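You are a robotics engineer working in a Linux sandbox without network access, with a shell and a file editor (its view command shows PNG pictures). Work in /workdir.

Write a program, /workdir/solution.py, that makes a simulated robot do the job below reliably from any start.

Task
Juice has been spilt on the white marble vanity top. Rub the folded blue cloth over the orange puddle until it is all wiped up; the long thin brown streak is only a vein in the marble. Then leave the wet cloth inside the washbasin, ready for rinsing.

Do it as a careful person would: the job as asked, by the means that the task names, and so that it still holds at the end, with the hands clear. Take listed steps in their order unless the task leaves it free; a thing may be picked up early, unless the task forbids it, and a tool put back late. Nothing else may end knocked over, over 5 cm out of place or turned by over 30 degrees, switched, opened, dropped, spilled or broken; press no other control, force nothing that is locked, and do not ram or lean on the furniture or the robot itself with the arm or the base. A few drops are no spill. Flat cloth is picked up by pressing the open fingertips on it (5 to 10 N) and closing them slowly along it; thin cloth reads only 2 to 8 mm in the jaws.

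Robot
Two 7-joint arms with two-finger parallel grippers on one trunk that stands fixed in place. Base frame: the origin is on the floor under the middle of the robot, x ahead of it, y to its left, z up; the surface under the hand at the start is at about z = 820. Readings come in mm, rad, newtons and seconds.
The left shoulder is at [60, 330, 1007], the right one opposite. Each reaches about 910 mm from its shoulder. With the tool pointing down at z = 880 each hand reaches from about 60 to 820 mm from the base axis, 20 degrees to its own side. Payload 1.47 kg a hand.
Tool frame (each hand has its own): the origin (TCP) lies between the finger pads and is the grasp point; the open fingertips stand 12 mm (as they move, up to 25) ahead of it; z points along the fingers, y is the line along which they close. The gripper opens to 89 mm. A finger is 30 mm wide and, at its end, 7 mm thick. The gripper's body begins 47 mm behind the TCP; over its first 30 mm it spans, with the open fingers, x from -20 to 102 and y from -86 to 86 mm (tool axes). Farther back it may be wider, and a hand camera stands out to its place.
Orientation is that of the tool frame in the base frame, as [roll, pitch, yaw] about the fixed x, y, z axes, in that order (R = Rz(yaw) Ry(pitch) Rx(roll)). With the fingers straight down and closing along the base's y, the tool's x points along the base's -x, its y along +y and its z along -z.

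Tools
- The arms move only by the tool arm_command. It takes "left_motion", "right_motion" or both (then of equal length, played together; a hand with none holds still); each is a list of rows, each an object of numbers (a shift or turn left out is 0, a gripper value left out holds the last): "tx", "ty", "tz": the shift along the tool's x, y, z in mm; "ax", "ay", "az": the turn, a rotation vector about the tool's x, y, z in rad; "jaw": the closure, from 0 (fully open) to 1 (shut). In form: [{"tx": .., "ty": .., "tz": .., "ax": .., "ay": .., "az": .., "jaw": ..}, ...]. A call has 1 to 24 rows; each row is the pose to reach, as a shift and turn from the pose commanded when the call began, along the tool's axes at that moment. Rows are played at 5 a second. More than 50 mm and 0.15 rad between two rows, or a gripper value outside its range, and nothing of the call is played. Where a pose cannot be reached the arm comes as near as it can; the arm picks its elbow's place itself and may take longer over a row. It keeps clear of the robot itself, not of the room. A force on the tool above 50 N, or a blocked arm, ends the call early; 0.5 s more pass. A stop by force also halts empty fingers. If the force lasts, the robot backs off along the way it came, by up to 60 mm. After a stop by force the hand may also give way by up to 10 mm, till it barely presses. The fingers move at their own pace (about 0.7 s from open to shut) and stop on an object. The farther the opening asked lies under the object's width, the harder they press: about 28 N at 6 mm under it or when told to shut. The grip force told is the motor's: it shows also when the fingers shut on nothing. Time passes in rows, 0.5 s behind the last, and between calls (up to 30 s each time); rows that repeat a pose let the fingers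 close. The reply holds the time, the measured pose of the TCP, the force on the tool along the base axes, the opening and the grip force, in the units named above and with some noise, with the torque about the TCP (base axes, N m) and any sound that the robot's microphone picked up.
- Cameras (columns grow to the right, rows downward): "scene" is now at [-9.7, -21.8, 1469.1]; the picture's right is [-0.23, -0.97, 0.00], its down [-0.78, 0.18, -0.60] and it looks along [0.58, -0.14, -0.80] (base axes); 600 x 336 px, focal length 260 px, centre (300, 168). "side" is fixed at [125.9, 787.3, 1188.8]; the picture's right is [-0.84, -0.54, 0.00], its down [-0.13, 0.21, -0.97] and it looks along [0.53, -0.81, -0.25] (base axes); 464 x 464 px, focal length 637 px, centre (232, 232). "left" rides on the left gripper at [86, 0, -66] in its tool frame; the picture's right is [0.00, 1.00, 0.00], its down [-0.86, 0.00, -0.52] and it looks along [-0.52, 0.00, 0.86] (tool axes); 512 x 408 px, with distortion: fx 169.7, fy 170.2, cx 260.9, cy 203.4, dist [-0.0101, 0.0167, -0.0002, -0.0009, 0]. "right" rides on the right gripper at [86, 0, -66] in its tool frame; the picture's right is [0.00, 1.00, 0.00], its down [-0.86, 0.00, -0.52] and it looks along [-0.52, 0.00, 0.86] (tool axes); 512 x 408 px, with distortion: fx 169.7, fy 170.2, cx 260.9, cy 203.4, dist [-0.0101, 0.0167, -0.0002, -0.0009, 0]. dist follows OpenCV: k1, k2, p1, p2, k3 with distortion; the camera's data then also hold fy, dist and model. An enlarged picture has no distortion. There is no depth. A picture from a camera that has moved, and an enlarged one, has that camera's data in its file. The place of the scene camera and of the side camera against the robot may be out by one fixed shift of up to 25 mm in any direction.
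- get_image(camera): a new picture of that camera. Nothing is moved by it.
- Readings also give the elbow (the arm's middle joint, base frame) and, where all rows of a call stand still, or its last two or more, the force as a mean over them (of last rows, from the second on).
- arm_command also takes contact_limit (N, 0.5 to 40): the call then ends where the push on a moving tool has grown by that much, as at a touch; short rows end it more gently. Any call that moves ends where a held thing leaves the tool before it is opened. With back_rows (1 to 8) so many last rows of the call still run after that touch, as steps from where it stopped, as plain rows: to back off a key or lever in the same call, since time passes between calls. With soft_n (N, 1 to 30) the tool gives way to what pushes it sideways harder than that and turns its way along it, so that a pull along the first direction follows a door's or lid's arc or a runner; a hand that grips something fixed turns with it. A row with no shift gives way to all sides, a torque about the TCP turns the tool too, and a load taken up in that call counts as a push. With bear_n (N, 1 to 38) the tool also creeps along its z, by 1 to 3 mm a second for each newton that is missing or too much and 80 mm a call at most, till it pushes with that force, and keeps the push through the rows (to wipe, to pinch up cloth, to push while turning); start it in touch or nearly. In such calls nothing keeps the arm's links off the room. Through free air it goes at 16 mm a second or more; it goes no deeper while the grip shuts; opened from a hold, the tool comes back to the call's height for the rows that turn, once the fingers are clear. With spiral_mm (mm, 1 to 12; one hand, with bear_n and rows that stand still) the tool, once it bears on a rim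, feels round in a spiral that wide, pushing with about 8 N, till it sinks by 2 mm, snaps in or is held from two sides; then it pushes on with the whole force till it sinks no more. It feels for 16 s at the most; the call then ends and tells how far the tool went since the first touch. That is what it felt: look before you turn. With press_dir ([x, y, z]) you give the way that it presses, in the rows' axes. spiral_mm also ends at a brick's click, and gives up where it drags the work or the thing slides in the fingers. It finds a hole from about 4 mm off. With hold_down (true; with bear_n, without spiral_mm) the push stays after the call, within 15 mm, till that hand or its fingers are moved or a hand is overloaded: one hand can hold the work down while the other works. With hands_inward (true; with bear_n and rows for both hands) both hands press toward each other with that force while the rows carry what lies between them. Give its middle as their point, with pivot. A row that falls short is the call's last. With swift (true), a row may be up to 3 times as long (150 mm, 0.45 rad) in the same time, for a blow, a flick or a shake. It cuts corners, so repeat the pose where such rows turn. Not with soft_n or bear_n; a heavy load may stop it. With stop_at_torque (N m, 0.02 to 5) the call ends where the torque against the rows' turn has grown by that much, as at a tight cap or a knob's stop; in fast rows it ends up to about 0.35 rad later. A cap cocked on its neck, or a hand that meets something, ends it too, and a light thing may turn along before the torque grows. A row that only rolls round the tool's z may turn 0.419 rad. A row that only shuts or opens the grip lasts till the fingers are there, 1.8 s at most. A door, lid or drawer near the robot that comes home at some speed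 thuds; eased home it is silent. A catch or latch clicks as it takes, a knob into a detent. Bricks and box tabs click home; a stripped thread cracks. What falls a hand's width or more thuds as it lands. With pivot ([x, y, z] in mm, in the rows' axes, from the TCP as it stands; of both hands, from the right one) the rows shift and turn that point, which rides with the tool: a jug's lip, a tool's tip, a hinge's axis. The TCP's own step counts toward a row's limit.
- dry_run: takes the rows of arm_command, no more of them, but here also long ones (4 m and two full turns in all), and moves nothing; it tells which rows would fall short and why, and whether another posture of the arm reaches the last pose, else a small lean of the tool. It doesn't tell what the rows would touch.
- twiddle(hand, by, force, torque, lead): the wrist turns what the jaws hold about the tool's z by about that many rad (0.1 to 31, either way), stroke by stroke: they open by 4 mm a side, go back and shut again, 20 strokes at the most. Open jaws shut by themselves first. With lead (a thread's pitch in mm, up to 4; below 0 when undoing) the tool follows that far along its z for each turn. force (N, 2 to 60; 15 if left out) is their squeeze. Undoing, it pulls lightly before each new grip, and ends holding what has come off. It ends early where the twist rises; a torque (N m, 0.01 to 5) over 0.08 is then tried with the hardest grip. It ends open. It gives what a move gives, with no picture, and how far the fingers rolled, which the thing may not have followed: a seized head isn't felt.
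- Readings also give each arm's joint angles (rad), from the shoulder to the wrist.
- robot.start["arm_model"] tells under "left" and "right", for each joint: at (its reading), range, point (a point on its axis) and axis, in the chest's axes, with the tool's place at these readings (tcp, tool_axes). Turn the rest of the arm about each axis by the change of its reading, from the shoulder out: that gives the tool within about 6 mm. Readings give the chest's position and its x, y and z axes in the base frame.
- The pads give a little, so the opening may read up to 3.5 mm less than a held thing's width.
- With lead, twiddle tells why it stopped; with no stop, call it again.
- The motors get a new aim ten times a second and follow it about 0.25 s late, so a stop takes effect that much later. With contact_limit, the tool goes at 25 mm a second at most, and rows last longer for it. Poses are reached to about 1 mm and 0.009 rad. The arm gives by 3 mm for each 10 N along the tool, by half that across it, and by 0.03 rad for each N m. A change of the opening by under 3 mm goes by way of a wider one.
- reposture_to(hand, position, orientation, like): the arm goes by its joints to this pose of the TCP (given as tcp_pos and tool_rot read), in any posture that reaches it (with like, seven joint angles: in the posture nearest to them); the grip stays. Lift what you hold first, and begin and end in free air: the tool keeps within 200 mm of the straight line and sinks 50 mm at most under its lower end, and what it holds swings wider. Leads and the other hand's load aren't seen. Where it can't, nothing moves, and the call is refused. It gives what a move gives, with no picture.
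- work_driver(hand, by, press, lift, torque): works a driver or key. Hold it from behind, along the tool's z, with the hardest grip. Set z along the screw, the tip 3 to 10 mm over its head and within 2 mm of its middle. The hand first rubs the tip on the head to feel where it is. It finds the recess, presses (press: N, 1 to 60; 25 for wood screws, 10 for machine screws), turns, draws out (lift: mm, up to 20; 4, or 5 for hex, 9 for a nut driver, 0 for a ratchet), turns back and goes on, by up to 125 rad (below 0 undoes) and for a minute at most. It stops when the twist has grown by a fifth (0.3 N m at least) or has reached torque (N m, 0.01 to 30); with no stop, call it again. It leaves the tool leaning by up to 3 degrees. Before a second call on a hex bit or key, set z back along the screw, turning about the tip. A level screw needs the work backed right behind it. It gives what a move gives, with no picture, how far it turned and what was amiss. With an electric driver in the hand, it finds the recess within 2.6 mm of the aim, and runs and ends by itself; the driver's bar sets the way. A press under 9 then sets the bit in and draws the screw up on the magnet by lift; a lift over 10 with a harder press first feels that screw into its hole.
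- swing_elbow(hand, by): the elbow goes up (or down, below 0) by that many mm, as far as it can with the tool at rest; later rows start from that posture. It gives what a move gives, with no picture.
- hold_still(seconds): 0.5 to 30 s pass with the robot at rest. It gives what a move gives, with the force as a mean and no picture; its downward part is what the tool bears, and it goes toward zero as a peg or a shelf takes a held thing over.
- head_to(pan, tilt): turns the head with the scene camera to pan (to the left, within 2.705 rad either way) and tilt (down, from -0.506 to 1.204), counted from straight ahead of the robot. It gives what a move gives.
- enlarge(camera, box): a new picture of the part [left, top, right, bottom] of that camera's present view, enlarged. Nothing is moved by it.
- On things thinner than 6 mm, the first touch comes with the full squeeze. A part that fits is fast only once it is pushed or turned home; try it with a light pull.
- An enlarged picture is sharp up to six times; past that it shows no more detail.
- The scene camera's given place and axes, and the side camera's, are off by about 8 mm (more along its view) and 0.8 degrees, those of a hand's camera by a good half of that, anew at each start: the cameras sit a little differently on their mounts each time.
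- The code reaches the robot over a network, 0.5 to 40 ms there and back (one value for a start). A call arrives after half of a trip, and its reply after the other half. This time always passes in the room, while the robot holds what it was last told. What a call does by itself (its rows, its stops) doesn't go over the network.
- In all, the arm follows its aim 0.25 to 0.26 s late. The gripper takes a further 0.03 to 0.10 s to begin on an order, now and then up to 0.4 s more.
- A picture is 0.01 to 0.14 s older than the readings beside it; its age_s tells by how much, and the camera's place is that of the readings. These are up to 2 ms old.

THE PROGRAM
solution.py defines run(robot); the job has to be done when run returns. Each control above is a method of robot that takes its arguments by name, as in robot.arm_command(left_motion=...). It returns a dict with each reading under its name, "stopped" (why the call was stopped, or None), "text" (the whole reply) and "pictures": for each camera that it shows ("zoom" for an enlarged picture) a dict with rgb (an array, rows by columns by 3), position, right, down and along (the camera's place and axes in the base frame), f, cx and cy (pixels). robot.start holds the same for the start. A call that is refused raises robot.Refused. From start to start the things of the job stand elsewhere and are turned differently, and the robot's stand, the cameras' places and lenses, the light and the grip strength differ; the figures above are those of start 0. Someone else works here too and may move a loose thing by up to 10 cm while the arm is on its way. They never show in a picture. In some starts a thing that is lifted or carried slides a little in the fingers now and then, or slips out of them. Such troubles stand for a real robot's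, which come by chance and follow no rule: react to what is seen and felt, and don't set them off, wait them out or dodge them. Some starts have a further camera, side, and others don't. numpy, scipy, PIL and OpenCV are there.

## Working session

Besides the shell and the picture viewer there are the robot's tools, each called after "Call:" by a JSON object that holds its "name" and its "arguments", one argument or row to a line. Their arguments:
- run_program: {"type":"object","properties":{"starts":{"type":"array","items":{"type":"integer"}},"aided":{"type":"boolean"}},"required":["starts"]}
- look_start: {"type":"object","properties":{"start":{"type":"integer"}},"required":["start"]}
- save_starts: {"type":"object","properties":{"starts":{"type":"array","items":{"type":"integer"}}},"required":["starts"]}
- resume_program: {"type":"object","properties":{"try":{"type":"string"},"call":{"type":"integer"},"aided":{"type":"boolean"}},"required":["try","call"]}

Start 0 reads:
clock: 0.0
left_tcp_pos: [544.8, 354.0, 1033.3]
left_tool_rot: [3.141, 0.002, 3.14]
left_force: [-0.1, 0.0, 0.9]
left_moment: [-0.01, 0.02, 0.01]
left_finger_gap: 88.6
left_grasp_force: 0.0
left_joint angles: [-1.803, -0.475, 1.485, 1.805, 0.482, 1.401, 2.724]
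left_elbow: [141.5, 214.5, 1269.8]
right_tcp_pos: [374.1, -116.5, 1109.2]
right_tool_rot: [3.142, 0.0, 3.141]
right_force: [0.5, 0.3, 0.9]
right_moment: [-0.03, -0.02, 0.01]
right_finger_gap: 88.6
right_grasp_force: 0.1
right_joint angles: [0.956, -0.34, -0.29, 1.96, -0.094, 1.51, -2.452]
right_elbow: [42.1, -379.8, 1300.4]
chest position: [-0.0, 0.1, 1007.1]
chest axes: [[1.0, -0.0002, 0.0], [0.0002, 1.0, 0.0], [0.0, 0.0, 1.0]]
head pan, tilt: [-0.232, 0.932]
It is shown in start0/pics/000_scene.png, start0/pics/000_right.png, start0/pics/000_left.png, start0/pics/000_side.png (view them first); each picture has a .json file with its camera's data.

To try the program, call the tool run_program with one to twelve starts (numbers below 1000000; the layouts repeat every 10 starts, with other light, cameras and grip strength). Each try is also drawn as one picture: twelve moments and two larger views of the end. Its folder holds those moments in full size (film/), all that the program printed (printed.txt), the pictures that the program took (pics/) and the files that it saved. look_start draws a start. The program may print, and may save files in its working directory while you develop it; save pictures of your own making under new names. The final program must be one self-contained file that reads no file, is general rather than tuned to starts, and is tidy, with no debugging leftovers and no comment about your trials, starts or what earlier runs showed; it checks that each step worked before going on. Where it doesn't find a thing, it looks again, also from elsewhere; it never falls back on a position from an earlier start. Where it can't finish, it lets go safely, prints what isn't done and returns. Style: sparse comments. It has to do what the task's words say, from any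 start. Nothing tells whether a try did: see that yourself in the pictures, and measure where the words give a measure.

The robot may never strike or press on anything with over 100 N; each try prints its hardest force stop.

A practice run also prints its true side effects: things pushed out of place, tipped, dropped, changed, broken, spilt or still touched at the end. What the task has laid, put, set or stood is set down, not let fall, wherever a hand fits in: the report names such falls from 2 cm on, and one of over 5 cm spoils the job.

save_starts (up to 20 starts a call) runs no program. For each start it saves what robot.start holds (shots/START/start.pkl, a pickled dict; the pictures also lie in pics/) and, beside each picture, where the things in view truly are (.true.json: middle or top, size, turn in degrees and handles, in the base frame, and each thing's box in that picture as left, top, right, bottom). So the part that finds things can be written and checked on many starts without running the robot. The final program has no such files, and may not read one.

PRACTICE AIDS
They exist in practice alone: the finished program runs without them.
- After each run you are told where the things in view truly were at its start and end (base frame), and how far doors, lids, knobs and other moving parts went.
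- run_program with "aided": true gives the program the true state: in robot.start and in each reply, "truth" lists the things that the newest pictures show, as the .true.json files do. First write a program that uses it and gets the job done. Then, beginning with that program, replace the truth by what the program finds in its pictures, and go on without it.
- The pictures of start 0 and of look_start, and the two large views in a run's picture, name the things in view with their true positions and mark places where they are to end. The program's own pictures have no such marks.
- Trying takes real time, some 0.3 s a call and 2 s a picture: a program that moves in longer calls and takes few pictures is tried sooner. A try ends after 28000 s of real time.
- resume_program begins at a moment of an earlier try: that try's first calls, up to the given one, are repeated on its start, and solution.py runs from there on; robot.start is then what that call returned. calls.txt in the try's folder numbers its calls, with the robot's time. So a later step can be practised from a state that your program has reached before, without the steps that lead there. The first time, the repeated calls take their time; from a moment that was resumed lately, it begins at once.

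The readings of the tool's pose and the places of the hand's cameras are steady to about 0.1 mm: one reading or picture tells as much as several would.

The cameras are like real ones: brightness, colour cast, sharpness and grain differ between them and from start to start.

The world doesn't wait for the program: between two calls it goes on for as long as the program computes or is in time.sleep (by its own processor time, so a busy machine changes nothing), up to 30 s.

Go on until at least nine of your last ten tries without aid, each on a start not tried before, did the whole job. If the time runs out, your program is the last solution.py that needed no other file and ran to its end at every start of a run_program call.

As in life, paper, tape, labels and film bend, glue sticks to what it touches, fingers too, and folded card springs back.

```bash
cd /workdir; ls -laR . | head -50; cat start0/pics/*.json; nproc; python -V
```

```text
.:
total 16
drwxr-xr-x  4 agent agent 4096 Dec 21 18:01 .
drwxr-xr-x 22 root  root  4096 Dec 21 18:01 ..
drwxr-xr-x  2 agent agent 4096 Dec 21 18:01 pics
drwxr-xr-x  3 agent agent 4096 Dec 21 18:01 start0

./pics:
total 8
drwxr-xr-x 2 agent agent 4096 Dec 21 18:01 .
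drwxr-xr-x 4 agent agent 4096 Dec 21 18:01 ..

./start0:
total 12
drwxr-xr-x 3 agent agent 4096 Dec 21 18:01 .
drwxr-xr-x 4 agent agent 4096 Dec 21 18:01 ..
drwxr-xr-x 2 agent agent 4096 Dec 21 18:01 pics

./start0/pics:
total 988
drwxr-xr-x 2 agent agent   4096 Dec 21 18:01 .
drwxr-xr-x 3 agent agent   4096 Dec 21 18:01 ..
-rw-r--r-- 1 agent agent    273 Jan  1  1970 000_left.json
-rw-r--r-- 1 agent agent 240100 Jan  1  1970 000_left.png
-rw-r--r-- 1 agent agent    273 Jan  1  1970 000_right.json
-rw-r--r-- 1 agent agent 230067 Jan  1  1970 000_right.png
-rw-r--r-- 1 agent agent    196 Jan  1  1970 000_scene.json
-rw-r--r-- 1 agent agent 250645 Jan  1  1970 000_scene.png
-rw-r--r-- 1 agent agent    196 Jan  1  1970 000_side.json
-rw-r--r-- 1 agent agent 255304 Jan  1  1970 000_side.png
{"position": [458.3, 353.7, 1099.2], "right": [0.0022, 1.0, 0.001], "down": [0.8544, -0.0023, 0.5196], "along": [0.5196, -0.0003, -0.8544], "f": 169.7, "cx": 260.9, "cy": 203.4, "fy": 170.2, "dist": [-0.0101, 0.0167, -0.0002, -0.0009, 0], "model": "radial", "age_s": 0.023}{"position": [286.7, -116.2, 1175.6], "right": [0.0009, 1.0, 0.001], "down": [0.8553, -0.0013, 0.5182], "along": [0.5182, 0.0003, -0.8553], "f": 169.7, "cx": 260.9, "cy": 203.4, "fy": 170.2, "dist": [-0.0101, 0.0167, -0.0002, -0.0009, 0], "model": "radial", "age_s": 0.015}{"position": [-9.7, -21.8, 1469.1], "right": [-0.2298, -0.9732, 0.0], "down": [-0.7817, 0.1846, -0.5957], "along": [0.5797, -0.1369, -0.8032], "f": 259.5, "cx": 300.0, "cy": 168.0, "age_s": 0.033}{"position": [125.9, 787.3, 1188.8], "right": [-0.8386, -0.5448, 0.0], "down": [-0.1345, 0.2071, -0.969], "along": [0.5279, -0.8126, -0.2469], "f": 637.4, "cx": 232.0, "cy": 232.0, "age_s": 0.034}2
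Python 3.13.15
```

View /workdir/start0/pics/000_scene.png

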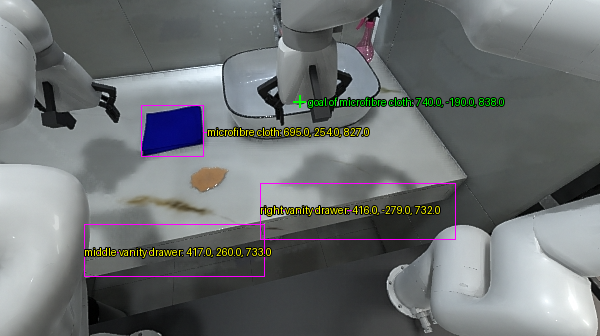

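View /workdir/start0/pics/000_right.png

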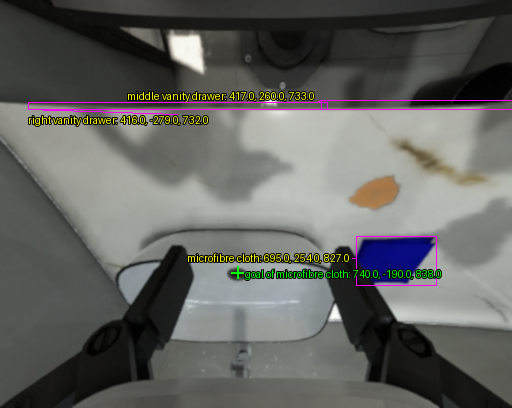

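View /workdir/start0/pics/000_left.png

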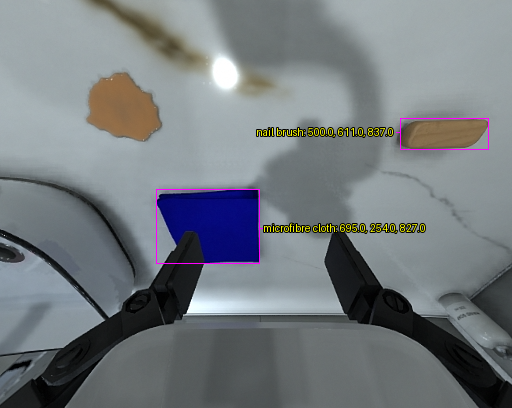

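View /workdir/start0/pics/000_side.png

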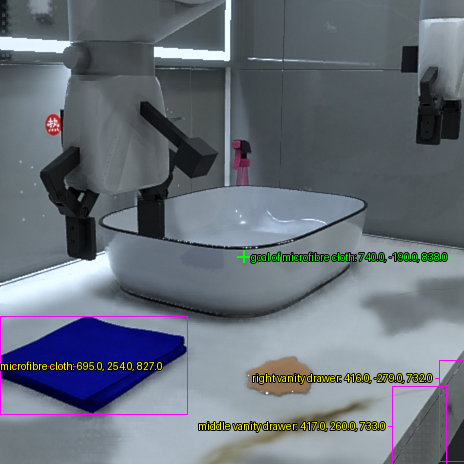

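Call:
{"name": "save_starts", "arguments": {
  "starts": [0,1,2,3,4,5,6,7,8,9,10,11,12,13,14,15,16,17,18,19]
}}

```text
shots/0: start.pkl, pics/000_scene.true.json, pics/000_right.true.json, pics/000_left.true.json, pics/000_side.true.json
shots/1: start.pkl, pics/000_scene.true.json, pics/000_right.true.json, pics/000_left.true.json, pics/000_side.true.json
shots/2: start.pkl, pics/000_scene.true.json, pics/000_right.true.json, pics/000_left.true.json, pics/000_side.true.json
shots/3: start.pkl, pics/000_scene.true.json, pics/000_right.true.json, pics/000_left.true.json, pics/000_side.true.json
shots/4: start.pkl, pics/000_scene.true.json, pics/000_right.true.json, pics/000_left.true.json, pics/000_side.true.json
shots/5: start.pkl, pics/000_scene.true.json, pics/000_right.true.json, pics/000_left.true.json, pics/000_side.true.json
shots/6: start.pkl, pics/000_scene.true.json, pics/000_right.true.json, pics/000_left.true.json, pics/000_side.true.json
shots/7: start.pkl, pics/000_scene.true.json, pics/000_right.true.json, pics/000_left.true.json, pics/000_side.true.json
shots/8: start.pkl, pics/000_scene.true.json, pics/000_right.true.json, pics/000_left.true.json, pics/000_side.true.json
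shots/9: start.pkl, pics/000_scene.true.json, pics/000_right.true.json, pics/000_left.true.json, pics/000_side.true.json
shots/10: start.pkl, pics/000_scene.true.json, pics/000_right.true.json, pics/000_left.true.json, pics/000_side.true.json
shots/11: start.pkl, pics/000_scene.true.json, pics/000_right.true.json, pics/000_left.true.json, pics/000_side.true.json
shots/12: start.pkl, pics/000_scene.true.json, pics/000_right.true.json, pics/000_left.true.json, pics/000_side.true.json
shots/13: start.pkl, pics/000_scene.true.json, pics/000_right.true.json, pics/000_left.true.json, pics/000_side.true.json
shots/14: start.pkl, pics/000_scene.true.json, pics/000_right.true.json, pics/000_left.true.json, pics/000_side.true.json
shots/15: start.pkl, pics/000_scene.true.json, pics/000_right.true.json, pics/000_left.true.json, pics/000_side.true.json
shots/16: start.pkl, pics/000_scene.true.json, pics/000_right.true.json, pics/000_left.true.json, pics/000_side.true.json
shots/17: start.pkl, pics/000_scene.true.json, pics/000_right.true.json, pics/000_left.true.json, pics/000_side.true.json
shots/18: start.pkl, pics/000_scene.true.json, pics/000_right.true.json, pics/000_left.true.json, pics/000_side.true.json
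shots/19: start.pkl, pics/000_scene.true.json, pics/000_right.true.json, pics/000_left.true.json, pics/000_side.true.json
```

```bash
cd /workdir; ls shots/0 shots/0/pics; cat shots/0/pics/*.true.json; python -c "
import pickle
s=pickle.load(open('shots/0/start.pkl','rb'))
for k,v in s.items():
    if k=='pictures':
        for c,p in v.items(): print(c,{a:(b if a!='rgb' else b.shape) for a,b in p.items()})
    else: print(k,repr(v))
"
```

```text
shots/0:
pics
start.pkl

shots/0/pics:
000_left.json
000_left.png
000_left.true.json
000_right.json
000_right.png
000_right.true.json
000_scene.json
000_scene.png
000_scene.true.json
000_side.json
000_side.png
000_side.true.json
{"time_s": 0.0, "things": [{"name": "microfibre cloth", "centre": [695.0, 254.0, 827.0], "corners": [[786.0, 165.0, 829.0], [787.0, 348.0, 830.0], [599.0, 346.0, 822.0], [608.0, 161.0, 822.0]], "top_z": 844.0, "box": [156, 189, 259, 263]}, {"name": "basin bowl", "top": [740.0, -190.0, 838.0], "size": [260.0, 180.0], "yaw": -90.0}, {"name": "nail brush", "centre": [500.0, 611.0, 837.0], "size": [95.0, 36.0, 34.0], "yaw": -90.0, "tilt": 0, "foot_top_z": [820.0, 854.0], "box": [400, 118, 488, 149]}, {"name": "middle vanity drawer", "centre": [417.0, 260.0, 733.0], "handles": [[307.0, 260.0, 694.0]], "moves": "slides", "axis": [-1.0, 0.0, 0.0], "now": 0.0, "shut_open": [0.0, 300.0]}, {"name": "right vanity drawer", "centre": [416.0, -279.0, 732.0], "handles": [[307.0, -279.0, 694.0]], "moves": "slides", "axis": [-1.0, 0.0, 0.0], "now": 0.0, "shut_open": [0.0, 300.0]}]}{"time_s": 0.0, "things": [{"name": "microfibre cloth", "centre": [695.0, 254.0, 827.0], "corners": [[786.0, 165.0, 829.0], [787.0, 348.0, 830.0], [599.0, 346.0, 822.0], [608.0, 161.0, 822.0]], "top_z": 844.0, "box": [356, 236, 436, 285]}, {"name":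 "basin bowl", "top": [740.0, -190.0, 838.0], "size": [260.0, 180.0], "yaw": -90.0}, {"name": "nail brush", "centre": [500.0, 611.0, 837.0], "size": [95.0, 36.0, 34.0], "yaw": -90.0, "tilt": 0, "foot_top_z": [820.0, 854.0]}, {"name": "middle vanity drawer", "centre": [417.0, 260.0, 733.0], "handles": [[307.0, 260.0, 694.0]], "moves": "slides", "axis": [-1.0, 0.0, 0.0], "now": 0.0, "shut_open": [0.0, 300.0], "box": [321, 100, 531, 109]}, {"name": "right vanity drawer", "centre": [416.0, -279.0, 732.0], "handles": [[307.0, -279.0, 694.0]], "moves": "slides", "axis": [-1.0, 0.0, 0.0], "now": 0.0, "shut_open": [0.0, 300.0], "box": [28, 102, 327, 109]}]}{"time_s": 0.0, "things": [{"name": "microfibre cloth", "centre": [695.0, 254.0, 827.0], "corners": [[786.0, 165.0, 829.0], [787.0, 348.0, 830.0], [599.0, 346.0, 822.0], [608.0, 161.0, 822.0]], "top_z": 844.0, "box": [141, 105, 203, 156]}, {"name": "basin bowl", "top": [740.0, -190.0, 838.0], "size": [260.0, 180.0], "yaw": -90.0}, {"name": "nail brush", "centre": [500.0, 611.0, 837.0], "size": [95.0, 36.0, 34.0], "yaw": -90.0, "tilt": 0, "foot_top_z": [820.0, 854.0]}, {"name": "middle vanity drawer", "centre": [417.0, 260.0, 733.0], "handles": [[307.0, 260.0, 694.0]], "moves": "slides", "axis": [-1.0, 0.0, 0.0], "now": 0.0, "shut_open": [0.0, 300.0], "box": [84, 224, 264, 276]}, {"name": "right vanity drawer", "centre": [416.0, -279.0, 732.0], "handles": [[307.0, -279.0, 694.0]], "moves": "slides", "axis": [-1.0, 0.0, 0.0], "now": 0.0, "shut_open": [0.0, 300.0], "box": [260, 183, 455, 239]}]}{"time_s": 0.0, "things": [{"name": "microfibre cloth", "centre": [695.0, 254.0, 827.0], "corners": [[786.0, 165.0, 829.0], [787.0, 348.0, 830.0], [599.0, 346.0, 822.0], [608.0, 161.0, 822.0]], "top_z": 844.0, "box": [0, 316, 187, 414]}, {"name":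 "basin bowl", "top": [740.0, -190.0, 838.0], "size": [260.0, 180.0], "yaw": -90.0}, {"name": "nail brush", "centre": [500.0, 611.0, 837.0], "size": [95.0, 36.0, 34.0], "yaw": -90.0, "tilt": 0, "foot_top_z": [820.0, 854.0]}, {"name": "middle vanity drawer", "centre": [417.0, 260.0, 733.0], "handles": [[307.0, 260.0, 694.0]], "moves": "slides", "axis": [-1.0, 0.0, 0.0], "now": 0.0, "shut_open": [0.0, 300.0], "box": [392, 386, 446, 464]}, {"name": "right vanity drawer", "centre": [416.0, -279.0, 732.0], "handles": [[307.0, -279.0, 694.0]], "moves": "slides", "axis": [-1.0, 0.0, 0.0], "now": 0.0, "shut_open": [0.0, 300.0], "box": [439, 360, 464, 461]}]}stopped None
text 'clock: 0.0\nleft_tcp_pos: [544.8, 354.0, 1033.3]\nleft_tool_rot: [3.141, 0.002, 3.14]\nleft_force: [-0.1, 0.0, 0.9]\nleft_moment: [-0.01, 0.02, 0.01]\nleft_finger_gap: 88.6\nleft_grasp_force: 0.0\nleft_joint angles: [-1.803, -0.475, 1.485, 1.805, 0.482, 1.401, 2.724]\nleft_elbow: [141.5, 214.5, 1269.8]\nright_tcp_pos: [374.1, -116.5, 1109.2]\nright_tool_rot: [3.142, 0.0, 3.141]\nright_force: [0.5, 0.3, 0.9]\nright_moment: [-0.03, -0.02, 0.01]\nright_finger_gap: 88.6\nright_grasp_force: 0.1\nright_joint angles: [0.956, -0.34, -0.29, 1.96, -0.094, 1.51, -2.452]\nright_elbow: [42.1, -379.8, 1300.4]\nchest position: [-0.0, 0.1, 1007.1]\nchest axes: [[1.0, -0.0002, 0.0], [0.0002, 1.0, 0.0], [0.0, 0.0, 1.0]]\nhead pan, tilt: [-0.232, 0.932]'
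clock 0.0
left_tcp_pos [544.8, 354.0, 1033.3]
left_tool_rot [3.141, 0.002, 3.14]
left_force [-0.1, 0.0, 0.9]
left_moment [-0.01, 0.02, 0.01]
left_finger_gap 88.6
left_grasp_force 0.0
left_joint angles [-1.803, -0.475, 1.485, 1.805, 0.482, 1.401, 2.724]
left_elbow [141.5, 214.5, 1269.8]
right_tcp_pos [374.1, -116.5, 1109.2]
right_tool_rot [3.142, 0.0, 3.141]
right_force [0.5, 0.3, 0.9]
right_moment [-0.03, -0.02, 0.01]
right_finger_gap 88.6
right_grasp_force 0.1
right_joint angles [0.956, -0.34, -0.29, 1.96, -0.094, 1.51, -2.452]
right_elbow [42.1, -379.8, 1300.4]
chest position [-0.0, 0.1, 1007.1]
chest axes [[1.0, -0.0002, 0.0], [0.0002, 1.0, 0.0], [0.0, 0.0, 1.0]]
head pan, tilt [-0.232, 0.932]
scene {'position': array([  -9.7,  -21.8, 1469.1]), 'right': array([-0.2298, -0.9732,  0.    ]), 'down': array([-0.7817,  0.1846, -0.5957]), 'along': array([ 0.5797, -0.1369, -0.8032]), 'f': 259.5, 'cx': 300.0, 'cy': 168.0, 'age_s': 0.033, 'rgb': (336, 600, 3)}
right {'position': array([ 286.7, -116.2, 1175.6]), 'right': array([9.e-04, 1.e+00, 1.e-03]), 'down': array([ 0.8553, -0.0013,  0.5182]), 'along': array([ 5.182e-01,  3.000e-04, -8.553e-01]), 'f': 169.7, 'cx': 260.9, 'cy': 203.4, 'fy': 170.2, 'dist': array([-0.0101,  0.0167, -0.0002, -0.0009,  0.    ]), 'model': 'radial', 'age_s': 0.015, 'rgb': (408, 512, 3)}
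left {'position': array([ 458.3,  353.7, 1099.2]), 'right': array([0.0022, 1.    , 0.001 ]), 'down': array([ 0.8544, -0.0023,  0.5196]), 'along': array([ 5.196e-01, -3.000e-04, -8.544e-01]), 'f': 169.7, 'cx': 260.9, 'cy': 203.4, 'fy': 170.2, 'dist': array([-0.0101,  0.0167, -0.0002, -0.0009,  0.    ]), 'model': 'radial', 'age_s': 0.023, 'rgb': (408, 512, 3)}
side {'position': array([ 125.9,  787.3, 1188.8]), 'right': array([-0.8386, -0.5448,  0.    ]), 'down': array([-0.1345,  0.2071, -0.969 ]), 'along': array([ 0.5279, -0.8126, -0.2469]), 'f': 637.4, 'cx': 232.0, 'cy': 232.0, 'age_s': 0.034, 'rgb': (464, 464, 3)}
arm_model {'left': {'at': [-1.8024, -0.47543, 1.48493, 1.80397, 0.48154, 1.40132, 2.72498], 'range': [[-3.05433, 3.05433], [-2.02458, 2.05949], [-3.05433, 3.05433], [-0.05236, 3.15905], [-3.05433, 3.05433], [-1.65806, 3.10669], [-3.05433, 3.05433]], 'point': [[60.0, 330.0, 0.0], [60.0, 330.0, 0.0], [90.8, 199.5, 260.5], [140.8, 215.4, 262.6], [474.8, 323.4, 273.0], [474.8, 323.4, 273.0], [544.4, 354.0, 176.1]], 'axis': [[0.0, 0.0, -1.0], [-0.9733, -0.2296, 0.0], [-0.1051, 0.4456, -0.8891], [-0.2868, 0.8425, 0.4561], [-0.9022, -0.3976, 0.1672], [-0.4034, 0.915, -0.0007], [-0.0016, 0.0, 1.0]], 'slides': [False, False, False, False, False, False, False], 'tcp': [544.7, 354.0, 26.3], 'tool_axes': [[-1.0, 0.0014, -0.0016], [0.0014, 1.0, 0.0], [0.0016, 0.0, -1.0]]}, 'right': {'at': [0.95696, -0.33964, -0.28903, 1.95966, -0.09495, 1.50919, -2.45184], 'range': [[-3.05433, 3.05433], [-2.02458, 2.05949], [-3.05433, 3.05433], [-0.05236, 3.15905], [-3.05433, 3.05433], [-1.65806, 3.10669], [-3.05433, 3.05433]], 'point': [[60.0, -330.0, 0.0], [60.0, -330.0, 0.0], [3.8, -409.8, 276.3], [43.3, -379.6, 293.0], [315.5, -164.8, 348.8], [315.5, -164.8, 348.8], [374.0, -116.5, 251.8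]], 'axis': [[0.0, 0.0, 1.0], [-0.8175, 0.5759, 0.0], [-0.1919, -0.2724, 0.9429], [-0.6288, 0.7718, 0.095], [0.7701, 0.635, -0.0619], [-0.6362, 0.7715, 0.0003], [-0.0004, 0.0001, -1.0]], 'slides': [False, False, False, False, False, False, False], 'tcp': [374.0, -116.5, 102.0], 'tool_axes': [[-1.0, 0.0002, 0.0004], [0.0002, 1.0, 0.0001], [-0.0004, 0.0001, -1.0]]}}
```

```bash
cd /workdir; mkdir -p my; cat > sheet.py <<'E'
import pickle, numpy as np, json, glob
from PIL import Image, ImageDraw
S=[pickle.load(open(f'shots/{i}/start.pkl','rb')) for i in range(20)]
for i,s in enumerate(S):
    print(i,s['left_tcp_pos'],s['left_tool_rot'],s['right_tcp_pos'],s['right_tool_rot'],s['chest position'],s['head pan, tilt'],list(s['pictures']))
    t={}
    for f in glob.glob(f'shots/{i}/pics/*.true.json'):
        j=json.load(open(f))
        for o in (j if isinstance(j,list) else j.get('things',[])):
            t[o['name']]={k:v for k,v in o.items() if k not in('name','box')}
    if i<12:
      for k,v in t.items(): print('    ',k,v)
for cam in ['scene','left','right']:
    for part in range(2):
        ims=[S[i]['pictures'][cam]['rgb'] for i in range(part*10,part*10+10)]
        h,w=ims[0].shape[:2]
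        nc=3 if cam=='scene' else 4
        sh=Image.new('RGB',(w*nc,h*((10+nc-1)//nc)))
        for k,im in enumerate(ims):
            im=Image.fromarray(im); ImageDraw.Draw(im).text((5,5),str(k+part*10),fill=(255,255,0))
            sh.paste(im,((k%nc)*w,(k//nc)*h))
        sh.save(f'my/sheet_{cam}_{part}.png')
E
python sheet.py
```

```text
0 [544.8, 354.0, 1033.3] [3.141, 0.002, 3.14] [374.1, -116.5, 1109.2] [3.142, 0.0, 3.141] [-0.0, 0.1, 1007.1] [-0.232, 0.932] ['scene', 'right', 'left', 'side']
     microfibre cloth {'centre': [695.0, 254.0, 827.0], 'corners': [[786.0, 165.0, 829.0], [787.0, 348.0, 830.0], [599.0, 346.0, 822.0], [608.0, 161.0, 822.0]], 'top_z': 844.0}
     basin bowl {'top': [740.0, -190.0, 838.0], 'size': [260.0, 180.0], 'yaw': -90.0}
     nail brush {'centre': [500.0, 611.0, 837.0], 'size': [95.0, 36.0, 34.0], 'yaw': -90.0, 'tilt': 0, 'foot_top_z': [820.0, 854.0]}
     middle vanity drawer {'centre': [417.0, 260.0, 733.0], 'handles': [[307.0, 260.0, 694.0]], 'moves': 'slides', 'axis': [-1.0, 0.0, 0.0], 'now': 0.0, 'shut_open': [0.0, 300.0]}
     right vanity drawer {'centre': [416.0, -279.0, 732.0], 'handles': [[307.0, -279.0, 694.0]], 'moves': 'slides', 'axis': [-1.0, 0.0, 0.0], 'now': 0.0, 'shut_open': [0.0, 300.0]}
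1 [402.5, 228.5, 1085.0] [-3.142, 0.0, -3.142] [360.2, -153.6, 1123.9] [-3.142, 0.0, -3.141] [-0.1, -0.0, 1007.0] [-0.199, 0.853] ['scene', 'right', 'left', 'side']
     microfibre cloth {'centre': [595.0, 204.0, 827.0], 'corners': [[686.0, 115.0, 829.0], [687.0, 298.0, 830.0], [499.0, 296.0, 822.0], [508.0, 111.0, 822.0]], 'top_z': 844.0}
     basin bowl {'top': [640.0, -240.0, 838.0], 'size': [260.0, 180.0], 'yaw': -90.0}
     nail brush {'centre': [309.0, 450.0, 837.0], 'size': [95.0, 36.0, 34.0], 'yaw': -90.0, 'tilt': 0, 'foot_top_z': [820.0, 854.0]}
     middle vanity drawer {'centre': [317.0, 210.0, 733.0], 'handles': [[207.0, 210.0, 694.0]], 'moves': 'slides', 'axis': [-1.0, 0.0, 0.0], 'now': 0.0, 'shut_open': [0.0, 300.0]}
     right vanity drawer {'centre': [316.0, -328.0, 732.0], 'handles': [[207.0, -328.0, 694.0]], 'moves': 'slides', 'axis': [-1.0, 0.0, 0.0], 'now': 0.0, 'shut_open': [0.0, 300.0]}
2 [348.2, 179.1, 1124.5] [-3.141, 0.0, -3.141] [379.4, -97.5, 1067.9] [-3.141, 0.0, -3.142] [-0.1, -0.2, 1006.9] [0.23, 0.948] ['scene', 'right', 'left', 'side']
     microfibre cloth {'centre': [595.0, 254.0, 827.0], 'corners': [[686.0, 165.0, 829.0], [687.0, 348.0, 830.0], [499.0, 346.0, 822.0], [508.0, 161.0, 822.0]], 'top_z': 844.0}
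     basin bowl {'top': [640.0, -190.0, 838.0], 'size': [260.0, 180.0], 'yaw': -90.0}
     right vanity drawer {'centre': [316.0, -279.0, 732.0], 'handles': [[207.0, -279.0, 694.0]], 'moves': 'slides', 'axis': [-1.0, 0.0, 0.0], 'now': 0.0, 'shut_open': [0.0, 300.0]}
     middle vanity drawer {'centre': [317.0, 260.0, 733.0], 'handles': [[207.0, 260.0, 694.0]], 'moves': 'slides', 'axis': [-1.0, 0.0, 0.0], 'now': 0.0, 'shut_open': [0.0, 300.0]}
3 [429.4, 172.9, 1022.2] [3.142, 0.002, 3.142] [374.5, -115.0, 1114.8] [-3.141, 0.0, -3.142] [-0.1, 0.0, 1006.9] [0.159, 0.717] ['scene', 'right', 'left', 'side']
     microfibre cloth {'centre': [645.0, 204.0, 827.0], 'corners': [[736.0, 115.0, 829.0], [737.0, 298.0, 830.0], [549.0, 296.0, 822.0], [558.0, 111.0, 822.0]], 'top_z': 844.0}
     basin bowl {'top': [690.0, -240.0, 838.0], 'size': [260.0, 180.0], 'yaw': -90.0}
     middle vanity drawer {'centre': [367.0, 210.0, 733.0], 'handles': [[257.0, 210.0, 694.0]], 'moves': 'slides', 'axis': [-1.0, 0.0, 0.0], 'now': 0.0, 'shut_open': [0.0, 300.0]}
     nail brush {'centre': [509.0, 450.0, 837.0], 'size': [95.0, 36.0, 34.0], 'yaw': -90.0, 'tilt': 0, 'foot_top_z': [820.0, 854.0]}
     right vanity drawer {'centre': [366.0, -329.0, 732.0], 'handles': [[257.0, -329.0, 694.0]], 'moves': 'slides', 'axis': [-1.0, 0.0, 0.0], 'now': 0.0, 'shut_open': [0.0, 300.0]}
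4 [405.5, 222.9, 1099.6] [-3.142, 0.0, -3.142] [426.4, -179.5, 1033.1] [-3.141, 0.0, -3.141] [-0.0, 0.1, 1007.0] [0.049, 0.632] ['scene', 'right', 'left', 'side']
     microfibre cloth {'centre': [645.0, 204.0, 827.0], 'corners': [[736.0, 115.0, 829.0], [737.0, 298.0, 830.0], [549.0, 296.0, 822.0], [558.0, 111.0, 822.0]], 'top_z': 844.0}
     basin bowl {'top': [690.0, -240.0, 838.0], 'size': [260.0, 180.0], 'yaw': -90.0}
     right vanity drawer {'centre': [366.0, -329.0, 732.0], 'handles': [[257.0, -329.0, 694.0]], 'moves': 'slides', 'axis': [-1.0, 0.0, 0.0], 'now': 0.0, 'shut_open': [0.0, 300.0]}
     middle vanity drawer {'centre': [367.0, 210.0, 733.0], 'handles': [[257.0, 210.0, 694.0]], 'moves': 'slides', 'axis': [-1.0, 0.0, 0.0], 'now': 0.0, 'shut_open': [0.0, 300.0]}
     nail brush {'centre': [450.0, 552.0, 837.0], 'size': [95.0, 36.0, 34.0], 'yaw': -90.0, 'tilt': 0, 'foot_top_z': [820.0, 854.0]}
5 [418.0, 198.7, 1068.1] [-3.142, 0.0, 3.142] [440.8, -141.2, 1064.9] [3.142, 0.0, 3.141] [-0.0, 0.2, 1006.9] [-0.267, 0.997] ['scene', 'right', 'left', 'side']
     microfibre cloth {'centre': [645.0, 204.0, 827.0], 'corners': [[736.0, 115.0, 829.0], [737.0, 298.0, 830.0], [549.0, 296.0, 822.0], [558.0, 111.0, 822.0]], 'top_z': 844.0}
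     basin bowl {'top': [690.0, -240.0, 838.0], 'size': [260.0, 180.0], 'yaw': -90.0}
     middle vanity drawer {'centre': [367.0, 210.0, 733.0], 'handles': [[257.0, 210.0, 694.0]], 'moves': 'slides', 'axis': [-1.0, 0.0, 0.0], 'now': 0.0, 'shut_open': [0.0, 300.0]}
     nail brush {'centre': [535.0, 450.0, 837.0], 'size': [95.0, 36.0, 34.0], 'yaw': -90.0, 'tilt': 0, 'foot_top_z': [820.0, 854.0]}
     right vanity drawer {'centre': [366.0, -329.0, 732.0], 'handles': [[257.0, -329.0, 694.0]], 'moves': 'slides', 'axis': [-1.0, 0.0, 0.0], 'now': 0.0, 'shut_open': [0.0, 300.0]}
6 [366.7, 137.6, 1118.8] [3.142, 0.0, -3.141] [423.5, -187.0, 1045.9] [3.142, 0.002, 3.14] [0.3, 0.2, 1007.0] [0.211, 0.808] ['scene', 'right', 'left', 'side']
     microfibre cloth {'centre': [645.0, 204.0, 827.0], 'corners': [[736.0, 115.0, 829.0], [737.0, 298.0, 830.0], [549.0, 296.0, 822.0], [558.0, 111.0, 822.0]], 'top_z': 844.0}
     basin bowl {'top': [690.0, -240.0, 838.0], 'size': [260.0, 180.0], 'yaw': -90.0}
     right vanity drawer {'centre': [366.0, -329.0, 732.0], 'handles': [[257.0, -329.0, 694.0]], 'moves': 'slides', 'axis': [-1.0, 0.0, 0.0], 'now': 0.0, 'shut_open': [0.0, 300.0]}
     nail brush {'centre': [450.0, 390.0, 837.0], 'size': [95.0, 36.0, 34.0], 'yaw': -90.0, 'tilt': 0, 'foot_top_z': [820.0, 854.0]}
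     middle vanity drawer {'centre': [367.0, 210.0, 733.0], 'handles': [[257.0, 210.0, 694.0]], 'moves': 'slides', 'axis': [-1.0, 0.0, 0.0], 'now': 0.0, 'shut_open': [0.0, 300.0]}
7 [413.3, 208.2, 1046.6] [3.141, 0.0, 3.142] [422.5, -188.6, 1024.2] [3.141, 0.0, 3.142] [-0.2, 0.0, 1007.2] [-0.024, 0.813] ['scene', 'right', 'left', 'side']
     microfibre cloth {'centre': [645.0, 204.0, 827.0], 'corners': [[736.0, 115.0, 829.0], [737.0, 298.0, 830.0], [549.0, 296.0, 822.0], [558.0, 111.0, 822.0]], 'top_z': 844.0}
     basin bowl {'top': [690.0, -240.0, 838.0], 'size': [260.0, 180.0], 'yaw': -90.0}
     middle vanity drawer {'centre': [367.0, 210.0, 733.0], 'handles': [[257.0, 210.0, 694.0]], 'moves': 'slides', 'axis': [-1.0, 0.0, 0.0], 'now': 0.0, 'shut_open': [0.0, 300.0]}
     nail brush {'centre': [406.0, 450.0, 837.0], 'size': [95.0, 36.0, 34.0], 'yaw': -90.0, 'tilt': 0, 'foot_top_z': [820.0, 854.0]}
     right vanity drawer {'centre': [366.0, -329.0, 732.0], 'handles': [[257.0, -329.0, 694.0]], 'moves': 'slides', 'axis': [-1.0, 0.0, 0.0], 'now': 0.0, 'shut_open': [0.0, 300.0]}
8 [345.9, 183.5, 1104.8] [-3.141, 0.0, -3.142] [365.2, -141.3, 1095.3] [3.141, 0.0, 3.141] [0.1, 0.0, 1007.0] [0.173, 0.848] ['scene', 'right', 'left', 'side']
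     microfibre cloth {'centre': [695.0, 254.0, 827.0], 'corners': [[786.0, 165.0, 829.0], [787.0, 348.0, 830.0], [599.0, 346.0, 822.0], [608.0, 161.0, 822.0]], 'top_z': 844.0}
     basin bowl {'top': [740.0, -190.0, 838.0], 'size': [260.0, 180.0], 'yaw': -90.0}
     nail brush {'centre': [500.0, 408.0, 837.0], 'size': [95.0, 36.0, 34.0], 'yaw': -90.0, 'tilt': 0, 'foot_top_z': [820.0, 854.0]}
     middle vanity drawer {'centre': [417.0, 260.0, 733.0], 'handles': [[307.0, 260.0, 694.0]], 'moves': 'slides', 'axis': [-1.0, 0.0, 0.0], 'now': 0.0, 'shut_open': [0.0, 300.0]}
     right vanity drawer {'centre': [416.0, -279.0, 732.0], 'handles': [[307.0, -279.0, 694.0]], 'moves': 'slides', 'axis': [-1.0, 0.0, 0.0], 'now': 0.0, 'shut_open': [0.0, 300.0]}
9 [373.5, 117.2, 1110.7] [3.142, 0.0, 3.141] [411.3, -212.0, 1032.9] [3.141, 0.002, 3.14] [-0.1, 0.0, 1007.0] [-0.08, 0.942] ['scene', 'right', 'left', 'side']
     microfibre cloth {'centre': [595.0, 154.0, 827.0], 'corners': [[686.0, 65.0, 829.0], [687.0, 248.0, 830.0], [499.0, 246.0, 822.0], [508.0, 61.0, 822.0]], 'top_z': 844.0}
     basin bowl {'top': [640.0, -290.0, 838.0], 'size': [260.0, 180.0], 'yaw': -90.0}
     right vanity drawer {'centre': [316.0, -379.0, 732.0], 'handles': [[207.0, -379.0, 694.0]], 'moves': 'slides', 'axis': [-1.0, 0.0, 0.0], 'now': 0.0, 'shut_open': [0.0, 300.0]}
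     middle vanity drawer {'centre': [317.0, 160.0, 733.0], 'handles': [[207.0, 160.0, 694.0]], 'moves': 'slides', 'axis': [-1.0, 0.0, 0.0], 'now': 0.0, 'shut_open': [0.0, 300.0]}
     nail brush {'centre': [236.0, 400.0, 837.0], 'size': [95.0, 36.0, 34.0], 'yaw': -90.0, 'tilt': 0, 'foot_top_z': [820.0, 854.0]}
     tap lever {'centre': [850.0, -272.0, 1093.0], 'handles': [[799.0, -272.0, 1101.0]], 'moves': 'turns', 'axis': [0.0, 1.0, 0.0], 'pivot': [898.0, -272.0, 1083.0], 'now': -0.0, 'shut_open': [0.0, 24.0]}
10 [422.9, 188.4, 1050.9] [-3.141, 0.0, -3.141] [431.2, -167.5, 1021.6] [3.141, 0.0, 3.141] [0.1, -0.1, 1006.9] [0.164, 0.826] ['scene', 'right', 'left', 'side']
     microfibre cloth {'centre': [695.0, 254.0, 827.0], 'corners': [[786.0, 165.0, 829.0], [787.0, 348.0, 830.0], [599.0, 346.0, 822.0], [608.0, 161.0, 822.0]], 'top_z': 844.0}
     basin bowl {'top': [740.0, -190.0, 838.0], 'size': [260.0, 180.0], 'yaw': -90.0}
     right vanity drawer {'centre': [416.0, -279.0, 732.0], 'handles': [[307.0, -279.0, 694.0]], 'moves': 'slides', 'axis': [-1.0, 0.0, 0.0], 'now': 0.0, 'shut_open': [0.0, 300.0]}
     middle vanity drawer {'centre': [417.0, 260.0, 733.0], 'handles': [[307.0, 260.0, 694.0]], 'moves': 'slides', 'axis': [-1.0, 0.0, 0.0], 'now': 0.0, 'shut_open': [0.0, 300.0]}
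11 [351.5, 172.6, 1112.8] [3.142, 0.0, 3.141] [370.6, -126.4, 1101.7] [3.142, 0.0, 3.142] [-0.0, 0.1, 1007.0] [0.058, 0.819] ['scene', 'right', 'left', 'side']
     microfibre cloth {'centre': [595.0, 204.0, 827.0], 'corners': [[686.0, 115.0, 829.0], [687.0, 298.0, 830.0], [499.0, 296.0, 822.0], [508.0, 111.0, 822.0]], 'top_z': 844.0}
     basin bowl {'top': [640.0, -240.0, 838.0], 'size': [260.0, 180.0], 'yaw': -90.0}
     middle vanity drawer {'centre': [317.0, 210.0, 733.0], 'handles': [[207.0, 210.0, 694.0]], 'moves': 'slides', 'axis': [-1.0, 0.0, 0.0], 'now': 0.0, 'shut_open': [0.0, 300.0]}
     nail brush {'centre': [309.0, 450.0, 837.0], 'size': [95.0, 36.0, 34.0], 'yaw': -90.0, 'tilt': 0, 'foot_top_z': [820.0, 854.0]}
     right vanity drawer {'centre': [316.0, -329.0, 732.0], 'handles': [[207.0, -329.0, 694.0]], 'moves': 'slides', 'axis': [-1.0, 0.0, 0.0], 'now': 0.0, 'shut_open': [0.0, 300.0]}
12 [354.6, 165.9, 1101.9] [-3.141, 0.0, 3.141] [368.7, -131.5, 1088.7] [-3.142, 0.0, 3.141] [-0.3, -0.1, 1006.9] [-0.147, 1.026] ['scene', 'right', 'left', 'side']
13 [433.5, 162.0, 1047.4] [3.141, 0.0, -3.142] [442.7, -134.8, 1061.4] [3.141, 0.0, 3.141] [0.1, 0.1, 1007.0] [-0.271, 0.682] ['scene', 'right', 'left', 'side']
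14 [350.4, 174.7, 1096.2] [-3.142, 0.0, 3.142] [434.2, -160.4, 1066.6] [3.142, 0.0, -3.142] [0.3, -0.1, 1007.0] [0.166, 0.988] ['scene', 'right', 'left', 'side']
15 [347.2, 181.3, 1109.6] [-3.141, 0.0, -3.141] [355.6, -164.2, 1102.5] [3.141, 0.0, 3.141] [-0.0, 0.2, 1007.2] [0.185, 0.613] ['scene', 'right', 'left', 'side']
16 [352.3, 170.8, 1117.2] [-3.142, 0.0, -3.141] [365.4, -141.2, 1123.9] [-3.142, 0.0, 3.141] [0.1, -0.2, 1007.1] [0.021, 0.836] ['scene', 'right', 'left', 'side']
17 [360.3, 153.6, 1112.0] [3.142, 0.0, 3.141] [362.9, -147.4, 1122.7] [3.142, 0.0, 3.141] [-0.1, 0.0, 1006.9] [-0.035, 0.754] ['scene', 'right', 'left', 'side']
18 [424.3, 266.4, 1023.2] [3.142, 0.0, -3.142] [383.8, -76.9, 1073.2] [-3.142, 0.0, -3.141] [0.1, 0.1, 1007.0] [0.161, 0.888] ['scene', 'right', 'left', 'side']
19 [431.3, 168.1, 1028.9] [3.141, 0.0, -3.142] [405.6, -223.0, 1028.7] [3.141, 0.002, 3.14] [0.0, 0.0, 1006.9] [-0.284, 0.777] ['scene', 'right', 'left', 'side']
```

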